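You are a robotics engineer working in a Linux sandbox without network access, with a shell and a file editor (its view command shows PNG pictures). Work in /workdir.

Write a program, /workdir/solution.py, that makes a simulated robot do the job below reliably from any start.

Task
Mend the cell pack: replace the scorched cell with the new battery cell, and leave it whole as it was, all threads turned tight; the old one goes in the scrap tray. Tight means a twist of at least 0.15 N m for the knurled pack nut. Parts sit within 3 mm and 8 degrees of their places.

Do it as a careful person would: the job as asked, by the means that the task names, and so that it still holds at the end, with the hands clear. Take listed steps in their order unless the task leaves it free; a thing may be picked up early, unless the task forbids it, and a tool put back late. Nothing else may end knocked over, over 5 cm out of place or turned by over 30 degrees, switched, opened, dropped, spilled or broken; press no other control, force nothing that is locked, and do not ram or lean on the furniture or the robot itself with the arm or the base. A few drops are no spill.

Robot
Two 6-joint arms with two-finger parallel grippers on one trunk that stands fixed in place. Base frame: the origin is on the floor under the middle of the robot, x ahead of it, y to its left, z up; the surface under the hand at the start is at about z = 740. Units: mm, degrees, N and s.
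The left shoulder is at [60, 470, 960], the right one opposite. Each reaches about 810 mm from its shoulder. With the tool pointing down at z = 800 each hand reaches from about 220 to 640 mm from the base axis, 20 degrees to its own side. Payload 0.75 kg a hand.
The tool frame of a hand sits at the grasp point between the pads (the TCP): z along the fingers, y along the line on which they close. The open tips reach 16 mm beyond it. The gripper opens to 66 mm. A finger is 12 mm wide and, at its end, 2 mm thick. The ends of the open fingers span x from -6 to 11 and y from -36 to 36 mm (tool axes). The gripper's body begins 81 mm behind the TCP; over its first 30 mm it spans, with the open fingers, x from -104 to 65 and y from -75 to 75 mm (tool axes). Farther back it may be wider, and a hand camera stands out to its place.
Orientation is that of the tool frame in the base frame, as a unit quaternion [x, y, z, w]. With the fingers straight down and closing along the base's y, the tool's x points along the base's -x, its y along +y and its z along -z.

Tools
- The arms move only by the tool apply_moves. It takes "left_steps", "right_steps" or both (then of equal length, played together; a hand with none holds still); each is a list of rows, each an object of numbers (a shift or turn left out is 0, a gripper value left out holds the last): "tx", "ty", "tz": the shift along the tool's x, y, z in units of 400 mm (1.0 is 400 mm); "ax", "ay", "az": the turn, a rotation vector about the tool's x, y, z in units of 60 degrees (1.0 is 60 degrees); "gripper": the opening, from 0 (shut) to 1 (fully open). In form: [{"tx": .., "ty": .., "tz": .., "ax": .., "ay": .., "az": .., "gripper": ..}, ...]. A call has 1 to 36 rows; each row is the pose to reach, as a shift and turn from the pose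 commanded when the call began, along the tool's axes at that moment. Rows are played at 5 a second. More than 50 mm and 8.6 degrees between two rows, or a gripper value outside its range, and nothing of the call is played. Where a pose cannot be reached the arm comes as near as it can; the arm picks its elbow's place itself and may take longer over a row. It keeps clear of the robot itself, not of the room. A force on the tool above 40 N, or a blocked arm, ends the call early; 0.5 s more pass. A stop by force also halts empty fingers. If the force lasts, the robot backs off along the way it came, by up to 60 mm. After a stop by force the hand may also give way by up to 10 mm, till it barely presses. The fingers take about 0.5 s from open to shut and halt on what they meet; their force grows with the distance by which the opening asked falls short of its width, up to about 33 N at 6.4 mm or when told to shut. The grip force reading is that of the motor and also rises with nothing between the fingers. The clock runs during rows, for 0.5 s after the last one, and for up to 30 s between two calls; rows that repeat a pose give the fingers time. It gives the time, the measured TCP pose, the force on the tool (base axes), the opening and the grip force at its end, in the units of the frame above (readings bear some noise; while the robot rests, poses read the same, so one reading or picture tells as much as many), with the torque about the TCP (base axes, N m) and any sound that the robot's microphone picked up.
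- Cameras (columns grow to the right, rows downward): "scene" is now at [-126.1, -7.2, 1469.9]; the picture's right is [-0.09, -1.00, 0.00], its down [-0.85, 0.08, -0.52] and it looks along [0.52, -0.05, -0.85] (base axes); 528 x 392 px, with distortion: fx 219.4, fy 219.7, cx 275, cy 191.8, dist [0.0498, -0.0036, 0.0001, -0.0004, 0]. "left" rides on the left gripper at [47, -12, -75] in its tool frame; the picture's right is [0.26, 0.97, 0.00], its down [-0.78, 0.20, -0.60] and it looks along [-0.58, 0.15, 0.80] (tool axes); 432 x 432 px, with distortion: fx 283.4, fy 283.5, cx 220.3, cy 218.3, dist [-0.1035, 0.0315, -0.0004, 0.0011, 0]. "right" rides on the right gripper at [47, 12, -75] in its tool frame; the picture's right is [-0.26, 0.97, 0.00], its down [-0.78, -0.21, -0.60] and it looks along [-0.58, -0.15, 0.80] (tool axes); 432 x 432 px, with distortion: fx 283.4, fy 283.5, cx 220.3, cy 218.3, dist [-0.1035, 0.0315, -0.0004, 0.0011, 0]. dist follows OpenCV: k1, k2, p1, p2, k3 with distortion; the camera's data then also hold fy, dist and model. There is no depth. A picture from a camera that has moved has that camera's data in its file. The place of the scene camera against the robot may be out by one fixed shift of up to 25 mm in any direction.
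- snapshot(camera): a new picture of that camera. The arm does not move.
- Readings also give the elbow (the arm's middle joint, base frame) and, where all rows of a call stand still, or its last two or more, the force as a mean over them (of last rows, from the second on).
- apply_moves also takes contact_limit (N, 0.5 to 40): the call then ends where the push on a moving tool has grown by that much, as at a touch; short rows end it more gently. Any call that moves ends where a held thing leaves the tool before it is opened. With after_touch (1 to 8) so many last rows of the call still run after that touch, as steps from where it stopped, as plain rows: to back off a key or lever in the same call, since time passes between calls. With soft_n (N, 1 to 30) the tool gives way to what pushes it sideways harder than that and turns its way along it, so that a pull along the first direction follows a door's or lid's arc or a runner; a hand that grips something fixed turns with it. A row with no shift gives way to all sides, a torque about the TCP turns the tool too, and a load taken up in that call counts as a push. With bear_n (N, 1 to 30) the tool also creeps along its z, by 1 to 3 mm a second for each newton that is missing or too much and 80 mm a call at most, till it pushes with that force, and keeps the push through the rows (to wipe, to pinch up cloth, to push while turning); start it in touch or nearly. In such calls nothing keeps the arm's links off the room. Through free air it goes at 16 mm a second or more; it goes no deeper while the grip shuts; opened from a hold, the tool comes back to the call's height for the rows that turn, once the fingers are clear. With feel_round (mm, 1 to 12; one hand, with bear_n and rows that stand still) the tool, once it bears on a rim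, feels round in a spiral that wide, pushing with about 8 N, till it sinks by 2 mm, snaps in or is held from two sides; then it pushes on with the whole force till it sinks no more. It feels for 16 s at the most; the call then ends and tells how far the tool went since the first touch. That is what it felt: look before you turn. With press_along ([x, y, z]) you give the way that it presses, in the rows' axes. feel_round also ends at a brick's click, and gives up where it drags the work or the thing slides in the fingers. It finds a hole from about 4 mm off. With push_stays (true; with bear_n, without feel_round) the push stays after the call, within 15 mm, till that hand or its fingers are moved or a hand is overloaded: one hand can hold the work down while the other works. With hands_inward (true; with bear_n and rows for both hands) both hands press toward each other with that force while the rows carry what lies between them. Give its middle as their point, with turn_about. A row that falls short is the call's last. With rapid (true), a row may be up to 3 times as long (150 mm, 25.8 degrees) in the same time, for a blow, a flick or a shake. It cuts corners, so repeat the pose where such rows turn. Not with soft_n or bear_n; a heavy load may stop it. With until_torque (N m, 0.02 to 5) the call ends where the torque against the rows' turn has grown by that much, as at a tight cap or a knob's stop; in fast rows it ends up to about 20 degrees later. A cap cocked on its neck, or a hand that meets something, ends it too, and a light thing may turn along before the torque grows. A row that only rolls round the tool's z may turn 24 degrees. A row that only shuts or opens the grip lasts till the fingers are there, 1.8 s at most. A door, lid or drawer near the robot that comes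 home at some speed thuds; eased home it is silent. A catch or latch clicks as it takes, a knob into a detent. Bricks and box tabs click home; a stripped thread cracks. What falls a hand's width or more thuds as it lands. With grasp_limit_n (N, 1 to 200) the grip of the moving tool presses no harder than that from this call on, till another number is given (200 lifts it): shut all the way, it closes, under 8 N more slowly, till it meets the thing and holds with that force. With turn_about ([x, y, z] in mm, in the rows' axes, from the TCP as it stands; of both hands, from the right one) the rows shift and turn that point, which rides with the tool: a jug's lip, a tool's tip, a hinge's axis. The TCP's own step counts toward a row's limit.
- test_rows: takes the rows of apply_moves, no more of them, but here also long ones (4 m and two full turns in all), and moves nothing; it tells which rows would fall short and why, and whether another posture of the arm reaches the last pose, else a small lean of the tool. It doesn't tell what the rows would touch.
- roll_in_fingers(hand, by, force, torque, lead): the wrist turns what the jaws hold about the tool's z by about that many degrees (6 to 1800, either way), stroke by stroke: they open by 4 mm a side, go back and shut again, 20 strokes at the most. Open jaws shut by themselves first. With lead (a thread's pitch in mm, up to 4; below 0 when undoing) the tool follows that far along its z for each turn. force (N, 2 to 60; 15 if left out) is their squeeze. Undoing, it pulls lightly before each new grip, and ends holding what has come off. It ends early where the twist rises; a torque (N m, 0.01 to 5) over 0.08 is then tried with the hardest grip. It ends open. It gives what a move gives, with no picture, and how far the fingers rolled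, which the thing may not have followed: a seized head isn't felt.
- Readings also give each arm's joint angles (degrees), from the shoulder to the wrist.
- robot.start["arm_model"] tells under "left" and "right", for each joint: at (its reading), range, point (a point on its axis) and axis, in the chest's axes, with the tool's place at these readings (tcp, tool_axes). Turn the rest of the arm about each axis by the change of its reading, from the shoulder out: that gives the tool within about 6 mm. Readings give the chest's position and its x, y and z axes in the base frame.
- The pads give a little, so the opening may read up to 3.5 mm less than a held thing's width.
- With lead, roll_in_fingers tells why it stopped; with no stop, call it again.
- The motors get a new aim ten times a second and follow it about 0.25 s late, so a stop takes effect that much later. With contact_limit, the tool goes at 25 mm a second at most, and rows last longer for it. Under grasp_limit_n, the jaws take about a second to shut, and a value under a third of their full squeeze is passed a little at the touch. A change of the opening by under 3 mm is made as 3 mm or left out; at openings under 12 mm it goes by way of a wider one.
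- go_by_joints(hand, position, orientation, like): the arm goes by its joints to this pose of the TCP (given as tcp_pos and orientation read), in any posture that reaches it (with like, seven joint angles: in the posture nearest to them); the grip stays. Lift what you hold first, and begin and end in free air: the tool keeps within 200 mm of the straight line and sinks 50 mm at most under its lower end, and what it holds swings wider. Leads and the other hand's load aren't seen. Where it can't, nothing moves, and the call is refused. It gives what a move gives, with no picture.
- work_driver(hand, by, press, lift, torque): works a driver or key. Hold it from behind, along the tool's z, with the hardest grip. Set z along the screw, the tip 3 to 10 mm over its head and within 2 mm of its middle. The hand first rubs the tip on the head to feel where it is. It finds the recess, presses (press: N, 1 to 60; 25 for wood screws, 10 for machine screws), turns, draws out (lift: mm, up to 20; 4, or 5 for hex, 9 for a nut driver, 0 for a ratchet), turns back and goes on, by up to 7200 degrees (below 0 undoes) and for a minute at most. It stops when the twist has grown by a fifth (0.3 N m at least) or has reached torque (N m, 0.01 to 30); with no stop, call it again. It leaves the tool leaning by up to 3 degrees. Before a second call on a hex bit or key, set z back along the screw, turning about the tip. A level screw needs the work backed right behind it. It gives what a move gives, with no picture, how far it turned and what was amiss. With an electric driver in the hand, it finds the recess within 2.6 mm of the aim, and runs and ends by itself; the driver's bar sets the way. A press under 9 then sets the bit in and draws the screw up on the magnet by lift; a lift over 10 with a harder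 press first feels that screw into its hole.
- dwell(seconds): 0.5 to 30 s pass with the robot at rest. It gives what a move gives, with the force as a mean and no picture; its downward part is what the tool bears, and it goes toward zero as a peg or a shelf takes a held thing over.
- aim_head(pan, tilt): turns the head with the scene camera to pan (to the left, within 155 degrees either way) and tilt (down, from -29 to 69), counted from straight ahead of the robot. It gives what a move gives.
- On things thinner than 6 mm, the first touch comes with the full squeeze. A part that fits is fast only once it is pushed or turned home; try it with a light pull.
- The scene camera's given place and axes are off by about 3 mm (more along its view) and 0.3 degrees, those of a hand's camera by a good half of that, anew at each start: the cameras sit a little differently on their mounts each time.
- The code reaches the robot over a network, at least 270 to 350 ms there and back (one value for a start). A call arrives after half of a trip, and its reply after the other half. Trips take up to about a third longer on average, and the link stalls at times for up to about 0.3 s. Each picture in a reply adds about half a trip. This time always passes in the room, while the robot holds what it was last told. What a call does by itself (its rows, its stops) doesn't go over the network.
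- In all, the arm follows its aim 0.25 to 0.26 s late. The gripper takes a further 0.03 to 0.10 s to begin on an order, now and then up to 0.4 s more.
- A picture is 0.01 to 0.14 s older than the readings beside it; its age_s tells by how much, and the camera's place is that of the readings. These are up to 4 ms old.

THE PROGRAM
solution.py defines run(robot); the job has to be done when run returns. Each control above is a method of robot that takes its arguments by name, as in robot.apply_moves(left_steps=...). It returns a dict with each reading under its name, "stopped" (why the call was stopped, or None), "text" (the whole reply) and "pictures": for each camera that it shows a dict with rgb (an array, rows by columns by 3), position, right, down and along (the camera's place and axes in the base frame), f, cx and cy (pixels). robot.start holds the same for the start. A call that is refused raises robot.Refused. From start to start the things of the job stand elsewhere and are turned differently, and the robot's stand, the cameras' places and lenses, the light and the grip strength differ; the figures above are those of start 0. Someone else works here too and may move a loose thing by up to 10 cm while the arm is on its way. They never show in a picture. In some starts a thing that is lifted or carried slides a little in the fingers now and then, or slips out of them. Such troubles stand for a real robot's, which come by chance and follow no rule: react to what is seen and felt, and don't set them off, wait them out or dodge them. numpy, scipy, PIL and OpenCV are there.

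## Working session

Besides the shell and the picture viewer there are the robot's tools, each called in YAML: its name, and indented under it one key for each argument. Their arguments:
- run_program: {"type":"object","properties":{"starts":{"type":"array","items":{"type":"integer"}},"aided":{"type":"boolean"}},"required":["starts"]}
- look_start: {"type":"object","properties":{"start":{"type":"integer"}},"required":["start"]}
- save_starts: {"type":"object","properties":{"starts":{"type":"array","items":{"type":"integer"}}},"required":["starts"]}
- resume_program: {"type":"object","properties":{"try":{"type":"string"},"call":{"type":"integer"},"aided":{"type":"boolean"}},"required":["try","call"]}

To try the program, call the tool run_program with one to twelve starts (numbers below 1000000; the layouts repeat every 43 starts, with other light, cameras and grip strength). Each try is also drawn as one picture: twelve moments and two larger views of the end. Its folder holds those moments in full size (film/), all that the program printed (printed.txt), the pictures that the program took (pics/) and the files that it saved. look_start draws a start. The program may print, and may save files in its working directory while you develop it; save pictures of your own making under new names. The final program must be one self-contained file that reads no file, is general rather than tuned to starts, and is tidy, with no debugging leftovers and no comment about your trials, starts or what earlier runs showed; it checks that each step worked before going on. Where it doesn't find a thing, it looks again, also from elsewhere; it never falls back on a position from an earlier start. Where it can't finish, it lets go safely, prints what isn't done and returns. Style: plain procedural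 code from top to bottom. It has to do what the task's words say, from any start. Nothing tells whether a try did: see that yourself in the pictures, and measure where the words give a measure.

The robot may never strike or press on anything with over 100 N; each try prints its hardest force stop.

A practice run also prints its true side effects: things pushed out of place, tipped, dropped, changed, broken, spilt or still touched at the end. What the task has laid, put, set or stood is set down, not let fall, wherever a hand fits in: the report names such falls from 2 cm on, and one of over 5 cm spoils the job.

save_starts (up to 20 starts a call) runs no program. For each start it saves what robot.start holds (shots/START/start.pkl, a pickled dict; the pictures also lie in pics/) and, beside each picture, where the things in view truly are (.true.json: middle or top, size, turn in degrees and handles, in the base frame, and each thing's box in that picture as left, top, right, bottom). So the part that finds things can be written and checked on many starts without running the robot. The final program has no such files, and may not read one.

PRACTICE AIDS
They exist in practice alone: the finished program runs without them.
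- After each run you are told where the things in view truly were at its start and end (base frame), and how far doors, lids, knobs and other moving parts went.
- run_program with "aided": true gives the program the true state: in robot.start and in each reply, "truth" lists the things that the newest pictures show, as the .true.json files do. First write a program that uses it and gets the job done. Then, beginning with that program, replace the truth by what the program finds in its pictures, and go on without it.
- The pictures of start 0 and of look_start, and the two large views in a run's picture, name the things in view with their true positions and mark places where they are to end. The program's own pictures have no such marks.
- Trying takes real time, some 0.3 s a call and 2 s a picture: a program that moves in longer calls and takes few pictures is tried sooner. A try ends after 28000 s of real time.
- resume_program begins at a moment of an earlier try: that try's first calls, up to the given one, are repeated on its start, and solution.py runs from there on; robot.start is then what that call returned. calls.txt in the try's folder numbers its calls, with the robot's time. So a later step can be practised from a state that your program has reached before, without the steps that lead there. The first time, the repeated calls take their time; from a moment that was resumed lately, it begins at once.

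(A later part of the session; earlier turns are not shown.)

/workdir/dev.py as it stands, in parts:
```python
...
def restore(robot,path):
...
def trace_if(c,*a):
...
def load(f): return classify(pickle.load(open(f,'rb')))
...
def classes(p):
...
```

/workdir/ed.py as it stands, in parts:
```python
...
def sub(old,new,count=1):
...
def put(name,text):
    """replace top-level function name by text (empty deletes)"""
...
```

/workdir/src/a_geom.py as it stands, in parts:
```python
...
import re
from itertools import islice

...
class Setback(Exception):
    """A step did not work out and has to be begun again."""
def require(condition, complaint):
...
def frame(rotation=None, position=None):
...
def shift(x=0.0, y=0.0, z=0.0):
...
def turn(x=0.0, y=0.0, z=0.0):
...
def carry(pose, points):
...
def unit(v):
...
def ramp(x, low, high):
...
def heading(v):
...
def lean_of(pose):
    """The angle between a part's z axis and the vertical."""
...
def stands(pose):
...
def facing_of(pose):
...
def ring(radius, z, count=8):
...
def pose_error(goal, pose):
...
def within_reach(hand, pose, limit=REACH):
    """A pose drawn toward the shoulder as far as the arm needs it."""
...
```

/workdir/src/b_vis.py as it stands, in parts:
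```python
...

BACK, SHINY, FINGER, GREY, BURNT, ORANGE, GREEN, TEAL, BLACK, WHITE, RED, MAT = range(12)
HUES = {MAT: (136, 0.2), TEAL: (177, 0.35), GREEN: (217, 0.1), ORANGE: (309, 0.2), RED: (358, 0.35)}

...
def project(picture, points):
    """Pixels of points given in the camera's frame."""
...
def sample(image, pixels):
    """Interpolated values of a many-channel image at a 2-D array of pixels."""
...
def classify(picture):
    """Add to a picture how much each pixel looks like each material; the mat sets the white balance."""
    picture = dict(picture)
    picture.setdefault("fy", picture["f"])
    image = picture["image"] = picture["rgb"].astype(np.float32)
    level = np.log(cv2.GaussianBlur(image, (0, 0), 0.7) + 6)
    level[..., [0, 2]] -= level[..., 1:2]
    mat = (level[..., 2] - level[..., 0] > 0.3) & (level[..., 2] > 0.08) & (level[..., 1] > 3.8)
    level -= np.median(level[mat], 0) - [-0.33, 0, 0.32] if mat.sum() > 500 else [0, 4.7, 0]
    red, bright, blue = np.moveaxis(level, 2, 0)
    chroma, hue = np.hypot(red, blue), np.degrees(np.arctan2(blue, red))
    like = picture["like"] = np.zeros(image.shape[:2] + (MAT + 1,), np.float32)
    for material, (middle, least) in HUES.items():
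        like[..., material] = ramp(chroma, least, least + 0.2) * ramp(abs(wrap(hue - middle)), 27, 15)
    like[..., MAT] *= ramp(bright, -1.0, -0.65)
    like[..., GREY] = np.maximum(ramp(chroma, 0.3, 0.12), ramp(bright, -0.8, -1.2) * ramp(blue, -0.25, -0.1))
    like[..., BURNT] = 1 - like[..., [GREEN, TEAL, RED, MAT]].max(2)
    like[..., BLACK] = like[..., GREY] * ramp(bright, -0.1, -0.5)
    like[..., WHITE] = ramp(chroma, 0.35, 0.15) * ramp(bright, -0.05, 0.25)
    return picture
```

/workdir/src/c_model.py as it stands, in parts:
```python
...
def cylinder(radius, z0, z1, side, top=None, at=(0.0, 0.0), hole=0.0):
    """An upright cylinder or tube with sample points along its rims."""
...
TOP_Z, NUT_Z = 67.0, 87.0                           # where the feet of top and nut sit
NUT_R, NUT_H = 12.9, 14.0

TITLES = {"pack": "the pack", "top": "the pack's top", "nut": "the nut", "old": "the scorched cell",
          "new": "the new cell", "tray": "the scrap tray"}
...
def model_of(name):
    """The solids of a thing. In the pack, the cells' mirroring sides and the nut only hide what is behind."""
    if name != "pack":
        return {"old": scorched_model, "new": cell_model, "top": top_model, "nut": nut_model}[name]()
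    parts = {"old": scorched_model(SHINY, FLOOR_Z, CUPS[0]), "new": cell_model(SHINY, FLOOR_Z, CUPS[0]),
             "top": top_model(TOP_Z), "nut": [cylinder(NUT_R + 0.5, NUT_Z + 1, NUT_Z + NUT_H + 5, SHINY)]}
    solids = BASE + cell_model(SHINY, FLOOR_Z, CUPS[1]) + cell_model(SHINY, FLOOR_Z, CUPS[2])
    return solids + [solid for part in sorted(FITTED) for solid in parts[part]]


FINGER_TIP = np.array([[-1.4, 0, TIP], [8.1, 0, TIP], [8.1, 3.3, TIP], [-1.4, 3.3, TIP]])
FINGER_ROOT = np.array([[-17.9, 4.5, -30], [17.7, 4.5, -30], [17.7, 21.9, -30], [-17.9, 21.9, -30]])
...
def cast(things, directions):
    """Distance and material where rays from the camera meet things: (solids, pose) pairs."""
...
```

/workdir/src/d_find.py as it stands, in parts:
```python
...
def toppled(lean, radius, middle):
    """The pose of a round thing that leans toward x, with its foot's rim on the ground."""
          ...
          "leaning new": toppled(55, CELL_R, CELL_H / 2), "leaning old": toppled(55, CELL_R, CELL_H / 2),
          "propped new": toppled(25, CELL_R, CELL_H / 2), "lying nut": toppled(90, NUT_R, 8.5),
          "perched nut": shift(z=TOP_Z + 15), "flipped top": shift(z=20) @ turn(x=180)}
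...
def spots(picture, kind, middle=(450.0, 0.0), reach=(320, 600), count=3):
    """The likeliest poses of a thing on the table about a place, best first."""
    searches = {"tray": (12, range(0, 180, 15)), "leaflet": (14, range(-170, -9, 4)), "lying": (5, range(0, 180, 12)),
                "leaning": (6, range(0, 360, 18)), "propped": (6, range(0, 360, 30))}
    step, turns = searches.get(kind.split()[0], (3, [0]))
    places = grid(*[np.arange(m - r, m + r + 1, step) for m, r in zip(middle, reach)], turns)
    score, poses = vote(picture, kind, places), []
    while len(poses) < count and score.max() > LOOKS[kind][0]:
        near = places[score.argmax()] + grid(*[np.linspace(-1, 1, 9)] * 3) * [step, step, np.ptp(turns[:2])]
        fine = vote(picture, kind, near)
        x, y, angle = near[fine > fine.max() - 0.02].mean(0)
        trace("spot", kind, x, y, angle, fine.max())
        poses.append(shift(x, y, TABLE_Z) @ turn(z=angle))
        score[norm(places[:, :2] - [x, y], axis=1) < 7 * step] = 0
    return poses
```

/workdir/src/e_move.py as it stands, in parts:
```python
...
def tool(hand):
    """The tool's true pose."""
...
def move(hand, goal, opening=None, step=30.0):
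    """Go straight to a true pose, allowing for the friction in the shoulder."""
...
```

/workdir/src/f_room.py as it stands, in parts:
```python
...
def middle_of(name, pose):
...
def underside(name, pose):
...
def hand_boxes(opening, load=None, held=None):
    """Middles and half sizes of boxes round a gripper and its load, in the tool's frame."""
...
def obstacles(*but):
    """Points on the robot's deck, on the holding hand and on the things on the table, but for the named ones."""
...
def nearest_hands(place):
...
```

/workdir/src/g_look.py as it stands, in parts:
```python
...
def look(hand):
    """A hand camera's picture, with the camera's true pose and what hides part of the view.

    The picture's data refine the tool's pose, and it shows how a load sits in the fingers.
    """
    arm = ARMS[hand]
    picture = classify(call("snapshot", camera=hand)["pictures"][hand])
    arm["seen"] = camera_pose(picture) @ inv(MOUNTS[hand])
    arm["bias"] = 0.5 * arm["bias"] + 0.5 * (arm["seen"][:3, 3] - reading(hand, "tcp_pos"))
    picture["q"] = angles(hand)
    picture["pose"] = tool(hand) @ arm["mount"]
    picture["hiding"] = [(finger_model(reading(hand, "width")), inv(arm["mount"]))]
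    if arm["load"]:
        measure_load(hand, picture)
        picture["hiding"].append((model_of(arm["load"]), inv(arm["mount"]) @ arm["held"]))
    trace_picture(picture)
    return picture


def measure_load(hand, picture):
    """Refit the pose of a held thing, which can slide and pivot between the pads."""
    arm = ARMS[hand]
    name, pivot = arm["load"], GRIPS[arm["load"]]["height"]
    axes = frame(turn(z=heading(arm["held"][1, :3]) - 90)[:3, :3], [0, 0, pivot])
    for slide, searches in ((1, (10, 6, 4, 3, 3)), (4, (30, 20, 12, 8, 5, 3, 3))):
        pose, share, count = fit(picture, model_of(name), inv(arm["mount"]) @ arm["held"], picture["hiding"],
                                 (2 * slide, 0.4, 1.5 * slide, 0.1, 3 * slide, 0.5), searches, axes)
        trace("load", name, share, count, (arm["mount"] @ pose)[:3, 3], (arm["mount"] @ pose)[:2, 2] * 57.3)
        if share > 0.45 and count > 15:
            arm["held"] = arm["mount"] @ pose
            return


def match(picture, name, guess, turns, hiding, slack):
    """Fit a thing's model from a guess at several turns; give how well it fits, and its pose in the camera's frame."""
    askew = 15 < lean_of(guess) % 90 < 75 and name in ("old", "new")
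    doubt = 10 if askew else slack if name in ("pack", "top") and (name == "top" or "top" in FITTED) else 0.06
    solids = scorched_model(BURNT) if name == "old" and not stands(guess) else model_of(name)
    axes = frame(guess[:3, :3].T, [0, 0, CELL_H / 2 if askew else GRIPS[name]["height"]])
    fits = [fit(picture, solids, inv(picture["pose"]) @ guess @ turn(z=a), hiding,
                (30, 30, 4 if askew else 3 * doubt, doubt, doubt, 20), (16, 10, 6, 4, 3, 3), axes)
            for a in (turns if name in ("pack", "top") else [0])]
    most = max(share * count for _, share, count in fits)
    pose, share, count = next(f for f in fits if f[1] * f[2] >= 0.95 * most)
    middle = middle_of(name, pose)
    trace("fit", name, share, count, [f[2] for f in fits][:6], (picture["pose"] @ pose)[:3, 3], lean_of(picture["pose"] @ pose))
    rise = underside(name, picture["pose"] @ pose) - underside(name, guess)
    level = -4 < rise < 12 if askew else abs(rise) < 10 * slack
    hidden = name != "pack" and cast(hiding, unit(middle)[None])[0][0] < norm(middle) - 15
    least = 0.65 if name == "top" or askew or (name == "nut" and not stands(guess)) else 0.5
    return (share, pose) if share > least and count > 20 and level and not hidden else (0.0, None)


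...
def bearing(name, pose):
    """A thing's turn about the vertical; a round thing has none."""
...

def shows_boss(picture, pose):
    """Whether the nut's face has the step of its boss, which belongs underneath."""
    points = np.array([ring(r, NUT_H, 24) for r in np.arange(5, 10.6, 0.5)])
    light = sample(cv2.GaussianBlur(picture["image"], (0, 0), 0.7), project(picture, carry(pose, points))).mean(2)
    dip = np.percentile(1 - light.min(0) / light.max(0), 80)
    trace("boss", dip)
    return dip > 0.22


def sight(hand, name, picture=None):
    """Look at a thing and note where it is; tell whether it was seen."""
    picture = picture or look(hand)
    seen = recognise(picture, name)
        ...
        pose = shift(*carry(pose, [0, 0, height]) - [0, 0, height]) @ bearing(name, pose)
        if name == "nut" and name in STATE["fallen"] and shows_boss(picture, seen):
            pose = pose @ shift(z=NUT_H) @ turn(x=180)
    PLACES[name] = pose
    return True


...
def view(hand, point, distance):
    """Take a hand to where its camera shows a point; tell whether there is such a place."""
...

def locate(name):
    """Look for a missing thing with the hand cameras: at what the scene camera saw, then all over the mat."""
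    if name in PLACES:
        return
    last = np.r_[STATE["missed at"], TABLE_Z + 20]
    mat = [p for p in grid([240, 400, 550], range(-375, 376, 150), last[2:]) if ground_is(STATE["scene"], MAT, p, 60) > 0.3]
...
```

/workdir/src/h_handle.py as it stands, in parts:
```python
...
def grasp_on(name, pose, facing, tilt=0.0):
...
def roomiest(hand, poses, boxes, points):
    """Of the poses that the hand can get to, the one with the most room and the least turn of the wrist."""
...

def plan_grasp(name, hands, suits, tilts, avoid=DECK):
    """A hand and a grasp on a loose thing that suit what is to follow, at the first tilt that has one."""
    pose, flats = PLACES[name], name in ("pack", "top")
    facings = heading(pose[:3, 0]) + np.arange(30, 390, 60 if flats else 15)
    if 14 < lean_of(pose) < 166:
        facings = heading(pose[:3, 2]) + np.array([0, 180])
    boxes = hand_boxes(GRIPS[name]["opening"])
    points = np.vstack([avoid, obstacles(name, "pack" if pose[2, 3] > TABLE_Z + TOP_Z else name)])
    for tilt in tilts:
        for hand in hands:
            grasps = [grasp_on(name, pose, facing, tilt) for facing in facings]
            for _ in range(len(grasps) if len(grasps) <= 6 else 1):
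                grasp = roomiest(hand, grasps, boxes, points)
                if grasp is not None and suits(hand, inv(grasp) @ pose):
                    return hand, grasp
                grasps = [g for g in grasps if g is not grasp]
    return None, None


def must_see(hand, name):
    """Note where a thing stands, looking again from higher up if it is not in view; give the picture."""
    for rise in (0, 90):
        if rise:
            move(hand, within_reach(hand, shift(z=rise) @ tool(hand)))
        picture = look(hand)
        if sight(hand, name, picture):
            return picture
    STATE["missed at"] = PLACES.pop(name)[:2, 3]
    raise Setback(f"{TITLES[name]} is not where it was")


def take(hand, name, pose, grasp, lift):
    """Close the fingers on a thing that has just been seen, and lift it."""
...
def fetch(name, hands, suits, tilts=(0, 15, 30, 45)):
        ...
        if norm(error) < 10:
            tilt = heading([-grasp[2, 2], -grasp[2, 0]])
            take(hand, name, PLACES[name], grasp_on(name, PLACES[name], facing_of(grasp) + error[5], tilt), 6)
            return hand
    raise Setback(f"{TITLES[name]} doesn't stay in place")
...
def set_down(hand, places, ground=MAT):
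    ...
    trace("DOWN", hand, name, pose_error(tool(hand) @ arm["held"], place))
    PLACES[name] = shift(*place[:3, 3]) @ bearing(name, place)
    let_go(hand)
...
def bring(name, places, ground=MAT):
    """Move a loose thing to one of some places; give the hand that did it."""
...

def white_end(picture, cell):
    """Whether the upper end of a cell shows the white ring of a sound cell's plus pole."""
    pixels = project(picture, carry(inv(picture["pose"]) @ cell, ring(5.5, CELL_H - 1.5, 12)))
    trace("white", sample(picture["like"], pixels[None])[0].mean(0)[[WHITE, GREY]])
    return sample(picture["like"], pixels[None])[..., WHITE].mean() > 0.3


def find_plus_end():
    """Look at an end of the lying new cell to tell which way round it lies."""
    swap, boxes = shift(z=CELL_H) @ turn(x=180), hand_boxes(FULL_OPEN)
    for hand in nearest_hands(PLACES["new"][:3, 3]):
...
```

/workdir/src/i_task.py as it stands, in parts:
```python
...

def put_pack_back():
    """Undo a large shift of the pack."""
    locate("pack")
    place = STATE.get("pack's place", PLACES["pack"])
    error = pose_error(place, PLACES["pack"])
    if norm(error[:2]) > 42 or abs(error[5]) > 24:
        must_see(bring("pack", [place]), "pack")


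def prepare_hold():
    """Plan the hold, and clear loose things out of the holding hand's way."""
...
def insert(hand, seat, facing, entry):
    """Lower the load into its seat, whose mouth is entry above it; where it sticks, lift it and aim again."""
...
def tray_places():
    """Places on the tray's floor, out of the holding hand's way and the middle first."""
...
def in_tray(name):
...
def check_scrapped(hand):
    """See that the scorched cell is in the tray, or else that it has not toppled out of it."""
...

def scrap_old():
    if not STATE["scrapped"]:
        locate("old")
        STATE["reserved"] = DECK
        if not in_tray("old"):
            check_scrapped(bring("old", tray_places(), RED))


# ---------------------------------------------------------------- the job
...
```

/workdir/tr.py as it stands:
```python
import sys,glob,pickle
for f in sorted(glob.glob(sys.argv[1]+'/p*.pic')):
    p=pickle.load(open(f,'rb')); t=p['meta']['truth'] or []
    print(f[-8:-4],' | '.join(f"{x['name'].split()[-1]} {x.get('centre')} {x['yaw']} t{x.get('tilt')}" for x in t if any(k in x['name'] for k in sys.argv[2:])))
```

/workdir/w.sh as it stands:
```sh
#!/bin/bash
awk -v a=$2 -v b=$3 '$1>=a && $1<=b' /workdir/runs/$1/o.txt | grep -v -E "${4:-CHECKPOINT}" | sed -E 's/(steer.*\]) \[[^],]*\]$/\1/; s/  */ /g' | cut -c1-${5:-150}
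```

```bash
cd /workdir; X="steer|shove|CHECK|clipped|spot|lower"; ./w.sh 042_start16 1253 1264 $X 90; echo; ./w.sh 042_start16 529 806 $X 100 | grep -v "fit new 0.[0-4]"; echo;  ./w.sh 042_start17 505 522 $X 90; echo; ./w.sh 042_start19 432 490 $X 100
```

```text
1253.4 STEP 7 put the scorched cell in the scrap tray {'leaflet': (511, -76, 740, -88), 't
1259.6 pic 858
1259.6 fit old 0.14 5 [5] [477.89 224.37 740. ] 0.0
1259.6 fit old 0.44 53 [53] [501.29 166.1 749.21] 90.0
1259.6 fit old 0.39 50 [50] [499.68 150.47 749.21] 90.0
1259.6 fit old 0.76 95 [95] [478.35 212.18 736.48] 5.43
1259.6 fit old 0.34 29 [29] [440.08 107.04 750.63] 59.54
1263.2 pic 860
1263.2 fit old 0.0 0 [0] [480.69 219.3 740. ] 0.0
1263.2 SETBACK the scorched cell is not where it was

529.1 pic 359
529.1 fit new 0.93 107 [107] [375.9 86.5 746.4] 54.24
529.1 FALLEN new 54.24 [375.9 86.5 746.4]
533.5 pic 361
533.5 fit new 0.9 92 [92] [377.67 79.88 746.45] 53.21
533.5 white [0. 0.61]
542.2 pic 365
542.2 fit new 0.88 90 [90] [428.8 85.5 783.81] 124.54
544.5 pic 367
544.5 fit new 0.98 101 [101] [426.4 85.4 785.54] 128.46
554.6 TAKE left new 16.6 [3.32 0.85 9.39]
564.6 load new 0.4 34 [-50.63 -0.57 -7.27] [52.56 1.01]
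564.6 load new 0.72 68 [-45.09 0.08 -3.53] [49.52 0.96]
564.6 pic 382
574.1 DOWN left new [-2.65 2.1 -6.37 0.46 0.21 0.11]
587.7 pic 400
587.7 fit new 0.98 123 [123] [305.9 24.89 749.14] 90.0
587.7 FALLEN new 90.0 [305.9 24.89 749.14]
594.5 pic 403
594.5 fit new 0.9 110 [110] [306.61 22.61 749.1 ] 89.99
594.5 white [0. 0.]
597.1 pic 405
600.7 pic 407
600.7 SETBACK the new cell is not where it was
616.4 pic 415
621.5 pic 418
621.5 fit pack 0.92 184 [184, 70] [435.08 80.75 740.6 ] 0.02
621.5 white [0. 0.09]
621.5 white [1. 1.]
621.5 white [1. 1.]
621.5 old seen 0.05
625.0 pic 421
625.0 fit new 1.0 115 [115] [352.37 3.95 749.13] 90.0
625.0 FALLEN new 90.0 [352.37 3.95 749.13]
630.6 pic 424
630.6 fit new 0.93 121 [121] [353.23 8.82 749.16] 90.0
630.6 white [0.07 0.85]
633.3 pic 426
633.3 fit new 1.0 97 [97] [294.43 28.44 749.07] 90.0
647.9 TAKE left new 16.6 [ 2.57 -0.63 8.03]
656.5 load new 0.9 71 [58.12 -0.3 9.86] [-57.25 -0.03]
656.5 pic 445
664.1 DOWN left new [ 1.38 0.62 -2. -0.46 -2.12 -0.28]
686.5 pic 466
686.5 fit new 1.0 112 [112] [288.69 -49.09 749.16] 90.0
686.5 FALLEN new 90.0 [288.69 -49.09 749.16]
691.9 pic 469
691.9 fit new 0.92 112 [112] [289.28 -48.98 749.14] 90.0
691.9 white [0. 0.]
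694.5 pic 471
694.5 fit new 0.98 102 [102] [288.44 -49.33 749.08] 89.99
713.6 TAKE right new 16.6 [2.21 0.23 7.3 ]
721.8 load new 0.87 77 [57.27 -0.44 8.22] [-57.3 0.24]
721.8 pic 492
729.0 DOWN right new [ 0.43 -0.86 -1.07 0.63 -0.3 0.13]
751.5 pic 513
751.5 fit new 0.98 119 [119] [276.7 6.32 749.16] 90.0
751.5 FALLEN new 90.0 [276.7 6.32 749.16]
756.3 pic 516
756.3 fit new 0.92 125 [125] [282.69 5.45 749.06] 89.99
756.3 white [0.14 0.91]
759.9 pic 519
759.9 fit new 1.0 115 [115] [283.11 68.69 749.02] 90.01
772.7 TAKE left new 16.6 [ 1.27 -0.24 10.24]
783.5 load new 0.61 51 [52.35 0.01 30.07] [-54.41 0.22]
783.5 pic 535
790.1 DOWN left new [ 1.81 -1.75 2.31 -0.25 0.09 0.34]

506.1 pic 333
506.1 fit pack 0.95 194 [194, 70] [399.06 98.46 740.35] 0.02
506.1 white [0. 0.04]
506.1 white [1. 1.]
506.1 white [1. 1.]
506.1 old seen 0.02
509.4 pic 336
509.4 fit old 0.0 0 [0] [333.2 180.65 740. ] 0.0
509.4 fit old 0.34 35 [35] [366.8 138.99 749.19] 90.0
509.4 fit old 0.11 2 [2] [409.66 52.69 749.2 ] 90.0
509.4 fit old 0.28 37 [37] [333.31 183.77 741.62] 44.18
509.4 fit old 0.08 3 [3] [418.81 54.13 748.14] 56.47
509.4 fit old 0.23 29 [29] [415.19 221.21 742.32] 45.02
512.5 pic 338
512.5 fit old 0.0 0 [0] [332.74 181.23 740. ] 0.0
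512.5 fit old 0.31 32 [32] [365.74 141.09 749.19] 90.0
512.5 fit old 0.34 12 [12] [408.74 46.71 749.2 ] 90.0
512.5 fit old 0.27 36 [36] [332.62 185.9 746.32] 57.34
512.5 fit old 0.11 4 [4] [419.62 55.77 747.86] 55.78
512.5 fit old 0.19 20 [20] [371.66 139.16 741.52] 42.06
516.0 pic 340
516.0 fit old 0.29 32 [32] [372.32 131.62 743.42] 46.32
516.0 fit old 0.0 0 [0] [390.14 -44.34 747.54] 55.0
519.6 pic 342
519.6 fit old 0.0 0 [0] [343.74 192.8 740. ] 0.0
519.6 fit old 0.27 34 [34] [371.88 133.66 749.2 ] 90.0
519.6 fit old 0.31 38 [38] [357.54 147.44 745.66] 47.67
519.6 fit old 0.0 0 [0] [790.08 414.64 747.54] 55.0
519.6 fit old 0.0 0 [0] [546.08 278.19 747.54] 55.0

432.0 pic 286
432.0 fit nut 1.0 54 [54] [347.77 122.99 740. ] 0.0
432.0 boss 0.3
432.0 FALLEN nut 180.0 [347.77 122.99 754. ]
438.9 pic 290
438.9 fit nut 1.0 68 [68] [347.67 122.26 753.98] 180.0
450.9 TAKE left nut 24.3 [ 7.33 -0.53 14.22]
465.1 load nut 0.76 34 [-1.34 0.42 7.1 ] [40.99 -0.49]
465.1 pic 307
471.7 DOWN left nut [-0.58 -0.21 -0.3 -0.07 1.11 -0.09]
486.7 pic 323
486.7 fit nut 0.09 5 [5] [387.04 201.72 753.71] 0.0
486.7 fit nut 0.0 0 [0] [468.77 252.37 740. ] 0.0
486.7 fit nut 0.34 23 [23] [647.2 73.96 740. ] 0.0
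486.7 fit nut 0.37 20 [20] [377.32 198.32 740. ] 0.0
486.7 fit nut 0.48 32 [32] [371.74 197.91 752.9 ] 90.0
486.7 fit nut 0.0 0 [0] [460.23 244.08 752.9 ] 90.0
489.6 pic 325
489.6 fit nut 0.13 7 [7] [387.87 201.06 753.71] 0.0
489.6 fit nut 0.0 0 [0] [519.6 265.87 740. ] 0.0
489.6 fit nut 0.36 24 [24] [645.61 73.42 740. ] 0.0
489.6 fit nut 0.38 20 [20] [376.49 198.9 740. ] 0.0
489.6 fit nut 0.55 37 [37] [372.25 198.74 752.9 ] 90.0
489.6 fit nut 0.0 0 [0] [515.81 257.87 752.9 ] 90.0
489.6 fit nut 0.31 21 [21] [649.09 70.17 752.9 ] 90.0
489.6 SETBACK the nut is not where it was
```

```bash
cd /workdir; cat > crop.py <<'EOF'
exec(open('/workdir/dev.py').read())
def crops(items,h=55,size=220,cls=True):
    out=[]
    for f,P in items:
        p=load(f'/workdir/runs/{f}.pic'); u=np.clip(project(p,carry(inv(p['pose']),P)).astype(int),0,431); col=[]
        for a in [(255*(p['rgb'][:,:,::-1]/255.)**.7).astype(np.uint8)]+[classes(p)]*cls:
            a=np.pad(a,((h,h),(h,h),(0,0)))[u[1]:u[1]+2*h,u[0]:u[0]+2*h]
            col.append(cv2.resize(a,(size,size),interpolation=cv2.INTER_CUBIC)[::-1,::-1])
        out.append(np.vstack(col))
    cv2.imwrite('/workdir/pics/a.png',np.hstack(out))
EOF
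python3 -c "
exec(open('crop.py').read())
crops([('042_start16/p0858',(478,213,790)),('042_start17/p0336',(330,128,749)),('042_start19/p0323',(380,198,753)),('042_start16/p0424',(353,8,749)),('042_start16/p0516',(283,5,749)),('042_start16/p0469',(289,-49,749))])"; ./w.sh 042_start17 520 530 "steer|shove|CHECK|clipped|spot|lower" 90 | head; python3 tr.py runs/042_start17 scorched | grep -E "^03[34]"
```

```text
523.6 pic 344
523.6 fit old 0.0 0 [0] [307.9 173.92 740. ] 0.0
523.6 fit old 0.53 65 [65] [ 294.05 -241.62 749.19] 90.0
523.6 STEP 4 put the new cell in {'leaflet': (548, -133, 740, -80), 'tray': (324, -226, 74
527.7 pic 347
527.7 fit new 1.0 102 [102] [283.38 37.48 740.01] 0.0
0330 cell [347.0, 146.0, 756.0] -138.0 t76
0333 cell [347.0, 146.0, 756.0] -138.0 t76
0336 cell [347.0, 146.0, 756.0] -138.0 t76
0338 cell [347.0, 146.0, 756.0] -138.0 t76
0340 cell [347.0, 146.0, 756.0] -138.0 t76
0342 cell [347.0, 146.0, 756.0] -138.0 t76
0344 cell [347.0, 146.0, 756.0] -138.0 t76
0347 cell [347.0, 146.0, 756.0] -138.0 t76
```

View /workdir/pics/a.png

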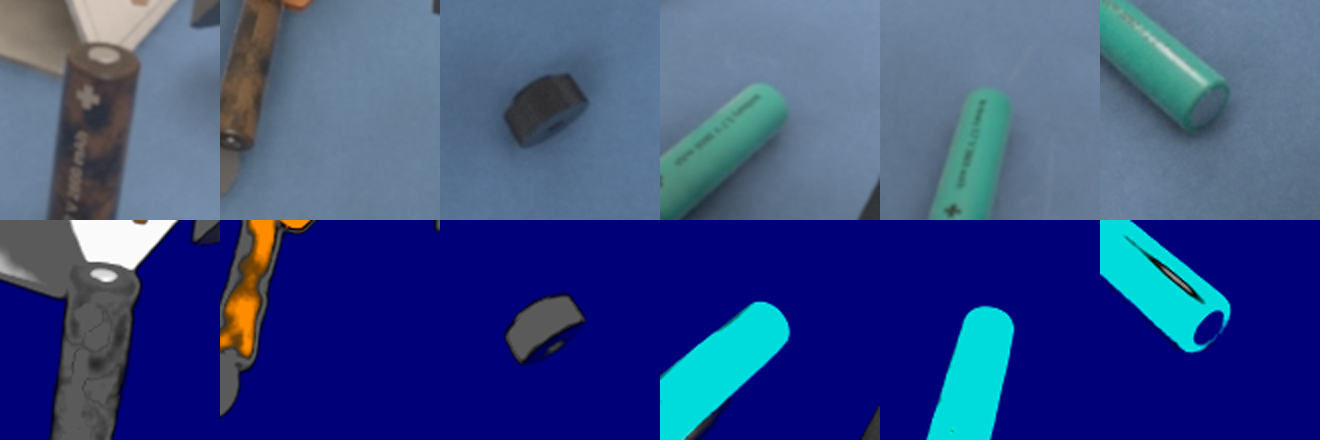

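```bash
cd /workdir; cat > e1.py <<'EOF'
from ed import *
sub('''FINGER_TIP = np''','''def guises(name):
    """The ways that a thing can look: dark metal mirrors the ground on any face that is seen at a slant."""
    if name not in ("old", "nut"):
        return [model_of(name)]
    dark = BURNT if name == "old" else GREY
    return [[dict(model_of(name)[0], side=side, top=top)] for side, top in ((dark, dark), (BACK, GREY), (dark, BACK))]


FINGER_TIP = np''')
put('scorched_model','''
def scorched_model(z=0.0, at=(0.0, 0.0)):
    return [cylinder(CELL_R, z, z + CELL_H - 1.5, SHINY, GREY, at=at)]
''')
sub('scorched_model(SHINY, FLOOR_Z','scorched_model(FLOOR_Z')
sub('''    like[..., BURNT] = 1 - like[..., [GREEN, TEAL, RED, MAT]].max(2)
''','')
sub('''* ramp(bright, -0.05, 0.25)
''','''* ramp(bright, -0.05, 0.25)
    like[..., BURNT] = 1 - like[..., [GREEN, TEAL, RED, MAT, WHITE]].max(2)
''')
put('match','''
def match(picture, name, guess, turns, hiding, slack):
    """Fit a thing's model from a guess at several turns; give how well it fits, and its pose in the camera's frame."""
    flats, askew = name in ("pack", "top"), name in ("old", "new") and 5 < lean_of(guess) % 90 < 85
    doubt = 10 if askew else slack if flats and (name == "top" or "top" in FITTED) else 0.06
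    axes = frame(guess[:3, :3].T, [0, 0, CELL_H / 2 if askew else GRIPS[name]["height"]])
    found = []
    for solids, angle in product(guises(name), turns if flats else [0]):
        pose, share, count = fit(picture, solids, inv(picture["pose"]) @ guess @ turn(z=angle), hiding,
                                 (30, 30, 4 if askew else 3 * doubt, doubt, doubt, 20), (16, 10, 6, 4, 3, 3), axes)
        middle, rise = middle_of(name, pose), underside(name, picture["pose"] @ pose) - underside(name, guess)
        level = -4 < rise < 12 if askew else abs(rise) < 10 * slack
        hidden = name != "pack" and cast(hiding, unit(middle)[None])[0][0] < norm(middle) - 15
        trace_if(share > 0.45, "fit", name, share, count, (picture["pose"] @ pose)[:3, 3], lean_of(picture["pose"] @ pose), level, hidden)
        if share > (0.5 if name == "pack" else 0.65) and count > 20 and level and not hidden:
            found.append((share * count, share, pose))
    return next((f[1:] for f in found if f[0] >= 0.95 * max(f[0] for f in found)), (0.0, None))
''')
sub('from itertools import islice','from itertools import islice, product')
put('measure_load','''
def measure_load(hand, picture):
    """Refit the pose of a held thing, which can slide and pivot between the pads."""
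    arm = ARMS[hand]
    name, pivot = arm["load"], GRIPS[arm["load"]]["height"]
    axes = frame(turn(z=heading(arm["held"][1, :3]) - 90)[:3, :3], [0, 0, pivot])
    fits = []
    for slide, searches in ((1, (10, 6, 4, 3, 3)), (4, (30, 20, 12, 8, 5, 3, 3))):
        fits += [fit(picture, solids, inv(arm["mount"]) @ arm["held"], picture["hiding"],
                     (2 * slide, 0.4, 1.5 * slide, 0.1, 3 * slide, 0.5), searches, axes) for solids in guises(name)]
        pose, share, count = max(fits, key=lambda result: result[1] ** 2 * result[2])
        trace("load", name, share, count, (arm["mount"] @ pose)[:3, 3], (arm["mount"] @ pose)[:2, 2] * 57.3)
        if share > 0.7:
            break
    if share > 0.45 and count > 15:
        arm["held"] = arm["mount"] @ pose
''')
sub('''"propped new": toppled(25, CELL_R, CELL_H / 2), "lying nut"''','''"tipped new": toppled(76, CELL_R, CELL_H / 2), "tipped old": toppled(76, CELL_R, CELL_H / 2),
          "propped new": toppled(25, CELL_R, CELL_H / 2), "lying nut"''')
sub('''"leaning": (6, range(0, 360, 18)), ''','''"tipped": (6, range(0, 360, 18)), "leaning": (6, range(0, 360, 18)), ''')
put('white_end','''
def white_end(picture, cell):
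    """Whether the upper end of a cell shows the white ring of a sound cell's plus pole, which is grey in the shade."""
    pixels = project(picture, carry(inv(picture["pose"]) @ cell, ring(5.5, CELL_H - 1.5, 12)))
    trace("white", sample(picture["like"], pixels[None])[0].mean(0)[[WHITE, GREY]])
    return sample(picture["like"], pixels[None])[0].mean(0)[[WHITE, GREY]].sum() > 0.5 + 0.8 * max(cell[2, 2], 0)
''')
sub('''PLACES[name] = shift(*place[:3, 3]) @ bearing(name, place)''','''PLACES[name] = shift(*place[:3, 3]) @ bearing(name, place) if stands(place) else place''')
put('put_pack_back','''
def put_pack_back():
    """Undo a large shift of the pack, which looks alike from three sides."""
    locate("pack")
    place = STATE.get("pack's place", PLACES["pack"])
    place = place @ turn(z=120 * round(pose_error(PLACES["pack"], place)[5] / 120))
    error = pose_error(place, PLACES["pack"])
    if norm(error[:2]) > 42 or abs(error[5]) > 24:
        must_see(bring("pack", [place]), "pack")
''')
sub('''def locate(name):''','''def examine(name):
    """Take a close look at a thing on the table."""
    locate(name)
    middle = middle_of(name, PLACES[name])
    hand = next((hand for hand in nearest_hands(middle) if view(hand, middle, 100)), None)
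    if hand is None:
        del PLACES[name]
        raise Setback(f"{TITLES[name]} is out of reach")
    must_see(hand, name)


def locate(name):''')
sub('''        locate(name)
        hands = nearest_hands(PLACES[name][:3, 3])
        require(view(hands[0], middle_of(name, PLACES[name]), 100), f"{TITLES[name]} is out of reach")
        must_see(hands[0], name)
''','''        examine(name)
        hands = nearest_hands(PLACES[name][:3, 3])
''')
put('scrap_old','''
def scrap_old():
    if not STATE["scrapped"]:
        examine("old")
        STATE["reserved"] = DECK
        if not in_tray("old"):
            check_scrapped(bring("old", tray_places(), RED))
''')
EOF
python3 e1.py; cat > x3.py <<'EOF'
exec(open('dev.py').read())
restore(None,'runs/041_start9/s4.pkl'); STATE['fallen']={'nut','new','old'}
_t=trace
def trace(*a):
    if a[0]=='fit' and a[2]>.55: _t(*a)
def use(f):
    p=load(f); PLACES.clear(); PLACES.update(p['meta']['places']); FITTED.clear(); FITTED.update(p['meta']['fitted']); ARMS.update(p['meta']['arms'])
    p['hiding']=p['hiding'][:1]; return p,'left'
if __name__=='__main__':
  for f,n in (('042_start16/p0858','old'),('042_start16/p0860','old'),('042_start17/p0336','old'),('042_start17/p0338','old'),('042_start17/p0344','old'),('042_start19/p0323','nut'),('042_start19/p0325','nut'),('041_start16/p0365','new'),('041_start9/p0512','nut'),('040_start3/p0348','old'),('040_start3/p0413','nut')):
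    p,h=use(f'runs/{f}.pic'); PLACES.pop(n,None); t=time.time()
    ok=sight(h,n,p); print('==',f,n,ok,ok and middle_of(n,PLACES[n]),ok and round(lean_of(PLACES[n])),round(time.time()-t,1))
EOF
python3 x3.py | cut -c1-110
```

```text
478.0 fit old 0.58 62 [477.04 217.41 738.53] 26.74 False False
478.0 fit old 0.74 81 [476.62 217.2  741.2 ] 16.21 True False
478.0 fit old 0.55 60 [475.13 223.55 742.48] 43.26 True False
== 042_start16/p0858 old True [481.32 209.35 772.65] 16 2.3
478.0 fit old 1.0 120 [ 758.62 -356.27  749.22] 90.0 True False
478.0 fit old 0.57 45 [ 757.92 -359.74  749.2 ] 90.0 True False
== 042_start16/p0860 old True [ 740.13 -329.24  749.21] 90 0.9
478.0 fit old 0.58 22 [334.96 181.   740.  ] 0.01 True False
== 042_start17/p0336 old False False False 2.2
== 042_start17/p0338 old False False False 2.1
478.0 fit old 0.87 105 [ 299.75 -191.16  753.25] 71.82 True False
478.0 fit old 0.79 87 [ 302.74 -188.    749.98] 64.29 True False
== 042_start17/p0344 old True [ 289.67 -220.59  763.47] 72 1.5
478.0 fit nut 0.8 45 [370.79 198.2  752.9 ] 90.0 True False
== 042_start19/p0323 nut True [377.75 198.94 752.9 ] 90 0.8
478.0 fit nut 0.55 37 [372.25 198.74 752.9 ] 90.0 True False
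478.0 fit nut 0.79 45 [370.63 198.57 752.9 ] 90.0 True False
== 042_start19/p0325 nut True [377.59 199.32 752.9 ] 90 0.9
478.0 fit new 0.63 36 [499.76  34.27 749.2 ] 90.0 True True
478.0 fit new 0.76 44 [487.4   49.81 747.29] 73.69 True True
478.0 fit new 0.98 51 [472.1   68.51 741.83] 13.03 True True
== 041_start16/p0365 new False False False 1.9
== 041_start9/p0512 nut False False False 0.5
478.0 fit old 0.68 82 [386.31 246.13 749.11] 90.0 True False
478.0 fit old 0.74 86 [385.92 246.62 749.16] 90.0 True False
478.0 fit old 0.89 108 [358.69 301.85 742.55] 72.55 False False
478.0 fit old 0.89 103 [359.33 300.98 741.61] 65.36 False False
478.0 fit old 0.98 120 [386.32 246.44 747.14] 80.27 True False
478.0 fit old 0.75 6 [380.74 243.8  754.33] 85.79 True False
478.0 fit old 0.97 112 [384.39 247.25 752.56] 85.26 True False
== 040_start3/p0348 old True [370.25 274.43 752.68] 80 2.4
478.0 fit nut 1.0 66 [505.09 150.56 740.  ] 0.0 True False
478.0 fit nut 0.64 34 [504.14 150.02 740.  ] 0.0 True False
478.0 fit nut 0.59 23 [505.61 150.8  740.  ] 0.0 True False
== 040_start3/p0413 nut True [505.09 150.56 747.  ] 180 0.2
```

```bash
cd /workdir; python3 -c "
exec(open('dev.py').read())
out=[]
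for f in ('042_start16/p0858','042_start16/p0860','042_start17/p0336','042_start17/p0344'):
    p=load(f'runs/{f}.pic'); a=(255*(p['rgb'][:,:,::-1]/255.)**0.7).astype(np.uint8); b=(255*p['like'][...,[BURNT]*3]).astype(np.uint8)
    out.append(np.vstack([cv2.resize(x[::-1,::-1],(330,330),interpolation=cv2.INTER_AREA) for x in (a,b)]))
cv2.imwrite('pics/a.png',np.hstack(out))"
```

```text
(no output)
```

View /workdir/pics/a.png

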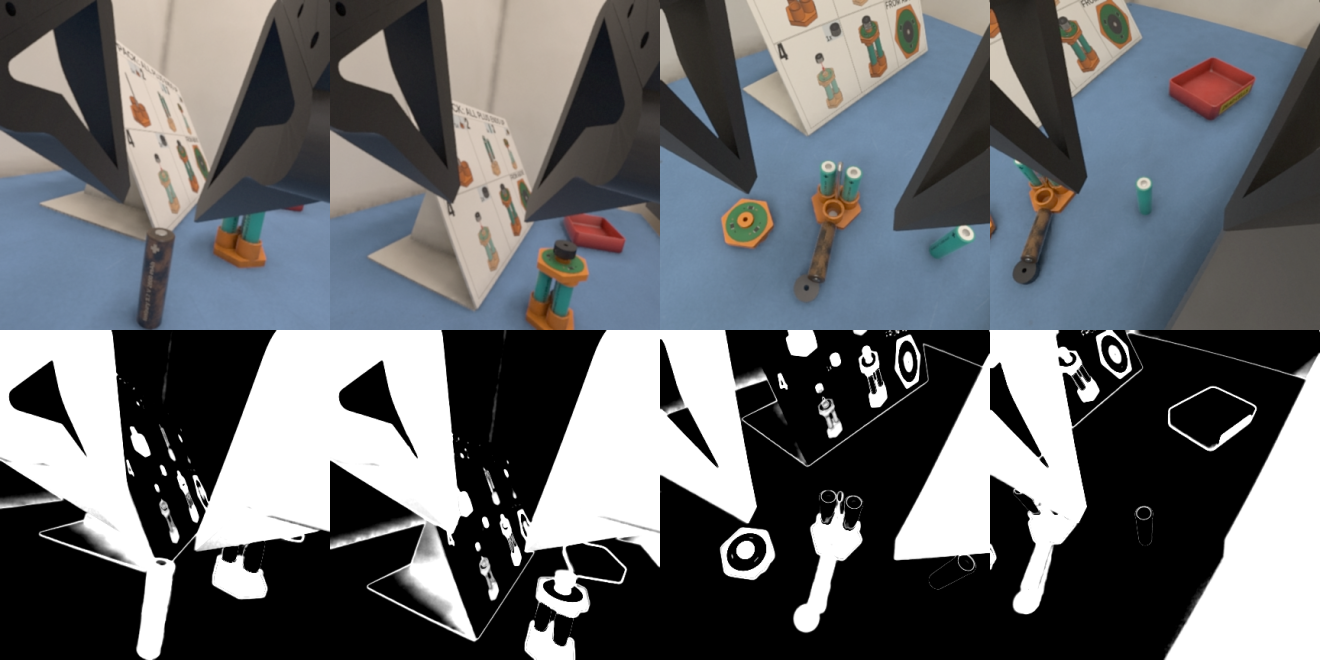

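```bash
cd /workdir; cat > e1.py <<'EOF'
from ed import *
sub('BLACK, WHITE, RED, MAT = range(12)','BLACK, WHITE, YELLOW, RED, MAT = range(13)')
sub('GREEN: (217, 0.1), ORANGE','GREEN: (217, 0.1), YELLOW: (268, 0.3), ORANGE')
sub('[GREEN, TEAL, RED, MAT, WHITE]','[GREEN, TEAL, WHITE, YELLOW, RED, MAT]')
sub('''        hidden = name != "pack" and cast(hiding, unit(middle)[None])[0][0] < norm(middle) - 15
''','''        hidden = name != "pack" and norm(middle) > min(cast(hiding, unit(middle)[None])[0][0] + 15, 380)
''')
put('must_see','''
def must_see(hand, name):
    """Note where a thing stands, looking again from farther back if it is not in view; give the picture."""
    for back in (0, 70):
        if back:
            move(hand, within_reach(hand, tool(hand) @ shift(15, 0, -back)))
        picture = look(hand)
        if sight(hand, name, picture):
            return picture
    STATE["missed at"] = PLACES.pop(name)[:2, 3]
    raise Setback(f"{TITLES[name]} is not where it was")
''')
put('shows_boss','''
def white_end(picture, cell):
    """Whether the upper end of a cell shows the white ring of a sound cell's plus pole, which is grey in the shade."""
    pixels = project(picture, carry(inv(picture["pose"]) @ cell, ring(5.5, CELL_H - 1.5, 12)))
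    trace("white", sample(picture["like"], pixels[None])[0].mean(0)[[WHITE, GREY]])
    return sample(picture["like"], pixels[None])[0].mean(0)[[WHITE, GREY]].sum() > 0.5 + 0.8 * max(cell[2, 2], 0)


def shows_boss(picture, nut):
    """Whether the nut's face has the step of its boss, which belongs underneath."""
    points = carry(inv(picture["pose"]) @ nut, [ring(r, NUT_H, 24) for r in np.arange(5, 10.6, 0.5)])
    light = sample(cv2.GaussianBlur(picture["image"], (0, 0), 0.7), project(picture, points)).mean(2)
    dip = np.percentile(1 - light.min(0) / light.max(0), 80)
    trace("boss", dip)
    return dip > 0.22
'''.replace('def white_end','def white_end2'))
put('white_end','')
sub('def white_end2','def white_end')
sub('''        if name == "nut" and name in STATE["fallen"] and shows_boss(picture, seen):
            pose = pose @ shift(z=NUT_H) @ turn(x=180)
''','''        if name == "nut" and name in STATE["fallen"] and shows_boss(picture, pose):
            pose = pose @ shift(z=NUT_H) @ turn(x=180)
        if name == "new" and name in STATE["fallen"] and not white_end(picture, pose):
            pose = pose @ END_FOR_END
''')
sub('''swap, boxes = shift(z=CELL_H) @ turn(x=180), hand_boxes(FULL_OPEN)''','''boxes = hand_boxes(FULL_OPEN)''')
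sub('@ swap','@ END_FOR_END',0)
sub('''NUT_R, NUT_H = 12.9, 14.0
''','''NUT_R, NUT_H = 12.9, 14.0
END_FOR_END = shift(z=CELL_H - 1.5) @ turn(x=180)
''')
put('plan_grasp','''
def plan_grasp(name, hands, suits, tilts, avoid=DECK):
    """A hand and a grasp on a loose thing that suit what is to follow, at the first tilt that has one.

    A fallen cell may also be taken farther down than at its plus end.
    """
    pose, slides = PLACES[name], [0]
    facings = heading(pose[:3, 0]) + np.arange(30, 390, 60 if name in ("pack", "top") else 15)
    if 14 < lean_of(pose) < 166 and name != "top":
        facings, slides = heading(pose[:3, 2]) + np.array([0, 180]), [0] if name == "nut" else [0, 23, 42]
    boxes = hand_boxes(GRIPS[name]["opening"])
    points = np.vstack([avoid, obstacles(name, "pack" if pose[2, 3] > TABLE_Z + TOP_Z else name)])
    for slide, tilt, hand in product(slides, tilts, hands):
        grasps = [grasp_on(name, pose @ shift(z=-slide), facing, tilt) for facing in facings]
        for _ in range(len(grasps) if len(grasps) <= 6 else 1):
            grasp = roomiest(hand, grasps, boxes, points)
            if grasp is not None and suits(hand, inv(grasp) @ pose):
                return hand, grasp
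            grasps = [g for g in grasps if g is not grasp]
    return None, None
''')
sub('''            tilt = heading([-grasp[2, 2], -grasp[2, 0]])
            take(hand, name, PLACES[name], grasp_on(name, PLACES[name], facing_of(grasp) + error[5], tilt), 6)
''','''            before, now = middle_of(name, planned), middle_of(name, PLACES[name])
            take(hand, name, PLACES[name], shift(*now) @ turn(z=error[5]) @ shift(*-before) @ grasp, 6)
''')
EOF
python3 e1.py; python3 x3.py | grep == | cut -c1-110; cat > x4.py <<'EOF'
__name__='x'
exec(open('x3.py').read())
from multiprocessing import Pool
def job(a):
    run,k,n,old=a
    p,h=use(f'{run}/p{k:04d}.pic'); STATE['fallen']=set()
    hiding=p['hiding']+[(model_of('pack'),inv(p['pose'])@PLACES['pack'])]
    if n not in PLACES: return
    s,pose=match(p,n,PLACES[n],(0,60),hiding,1)
    return run[5:],k,n,old,round(s,2)
def trace(*a): pass
J=[]
for run in sorted(glob.glob('runs/039*')+glob.glob('runs/04[12]*')):
    L=open(run+'/o.txt').read().split('\n')
    for a,b in zip(L,L[1:]):
        a,b=a.split(),b.split()
        if len(b)>3 and a[1]=='pic' and b[1]=='fit' and b[2] in('nut','old','new'): J.append((run,int(a[2]),b[2],float(b[3])))
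R=[r for r in map(job,J) if r]
print(len(R)); print([r for r in R if r[3]>.45 and r[4]<.8])
EOF
time python3 x4.py
```

```text
== 042_start16/p0858 old True [481.32 209.35 772.65] 16 2.0
== 042_start16/p0860 old False False False 1.7
== 042_start17/p0336 old False False False 1.8
== 042_start17/p0338 old False False False 1.7
== 042_start17/p0344 old True [389.51 139.61 755.84] 85 2.0
== 042_start19/p0323 nut True [377.75 198.94 752.9 ] 90 0.7
== 042_start19/p0325 nut True [377.59 199.32 752.9 ] 90 0.8
== 041_start16/p0365 new False False False 1.8
== 041_start9/p0512 nut False False False 0.5
== 040_start3/p0348 old True [370.25 274.43 752.68] 80 2.2
== 040_start3/p0413 nut True [505.09 150.56 747.  ] 180 0.2
131
[('039_start11', 69, 'new', 0.7, 0.72), ('039_start11', 364, 'old', 0.74, 0.74), ('039_start18', 763, 'old', 0.79, 0.79), ('039_start3', 300, 'old', 0.89, 0.68), ('039_start5', 639, 'old', 0.76, 0.76), ('041_start11', 68, 'new', 0.76, 0.76), ('041_start11', 368, 'old', 0.79, 0.79), ('041_start16', 318, 'old', 0.89, 0.75), ('042_start16', 314, 'old', 0.82, 0.69)]
real	0m15.459s
user	0m15.100s
sys	0m0.488s
```

```bash
cd /workdir; cat > e1.py <<'EOF'
from ed import *
sub('''    found = []
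    for solids, angle''','''    found, least = [], 0.5 if stands(guess) and name != "top" and name not in STATE["fallen"] else 0.65
    for solids, angle''')
sub('if share > (0.5 if name == "pack" else 0.65) and','if share > least and')
EOF
python3 e1.py
cat > solution.py <<'EOF'
import sys; sys.path.insert(0,'/workdir'); exec(open('/workdir/dev.py').read())
FAULTS={20:[('old',3,'play',8),('top',5,'travel',3)],21:[('top',2,'travel',2),('new',4,'travel',4)],24:[('nut',6,'travel',3),('old',3,'travel',2)],19:[('nut',1,'travel',2),('new',4,'travel',3),('top',5,'travel',2)]}
exec(open('/workdir/inject.py').read())
EOF
```

```text
(no output)
```

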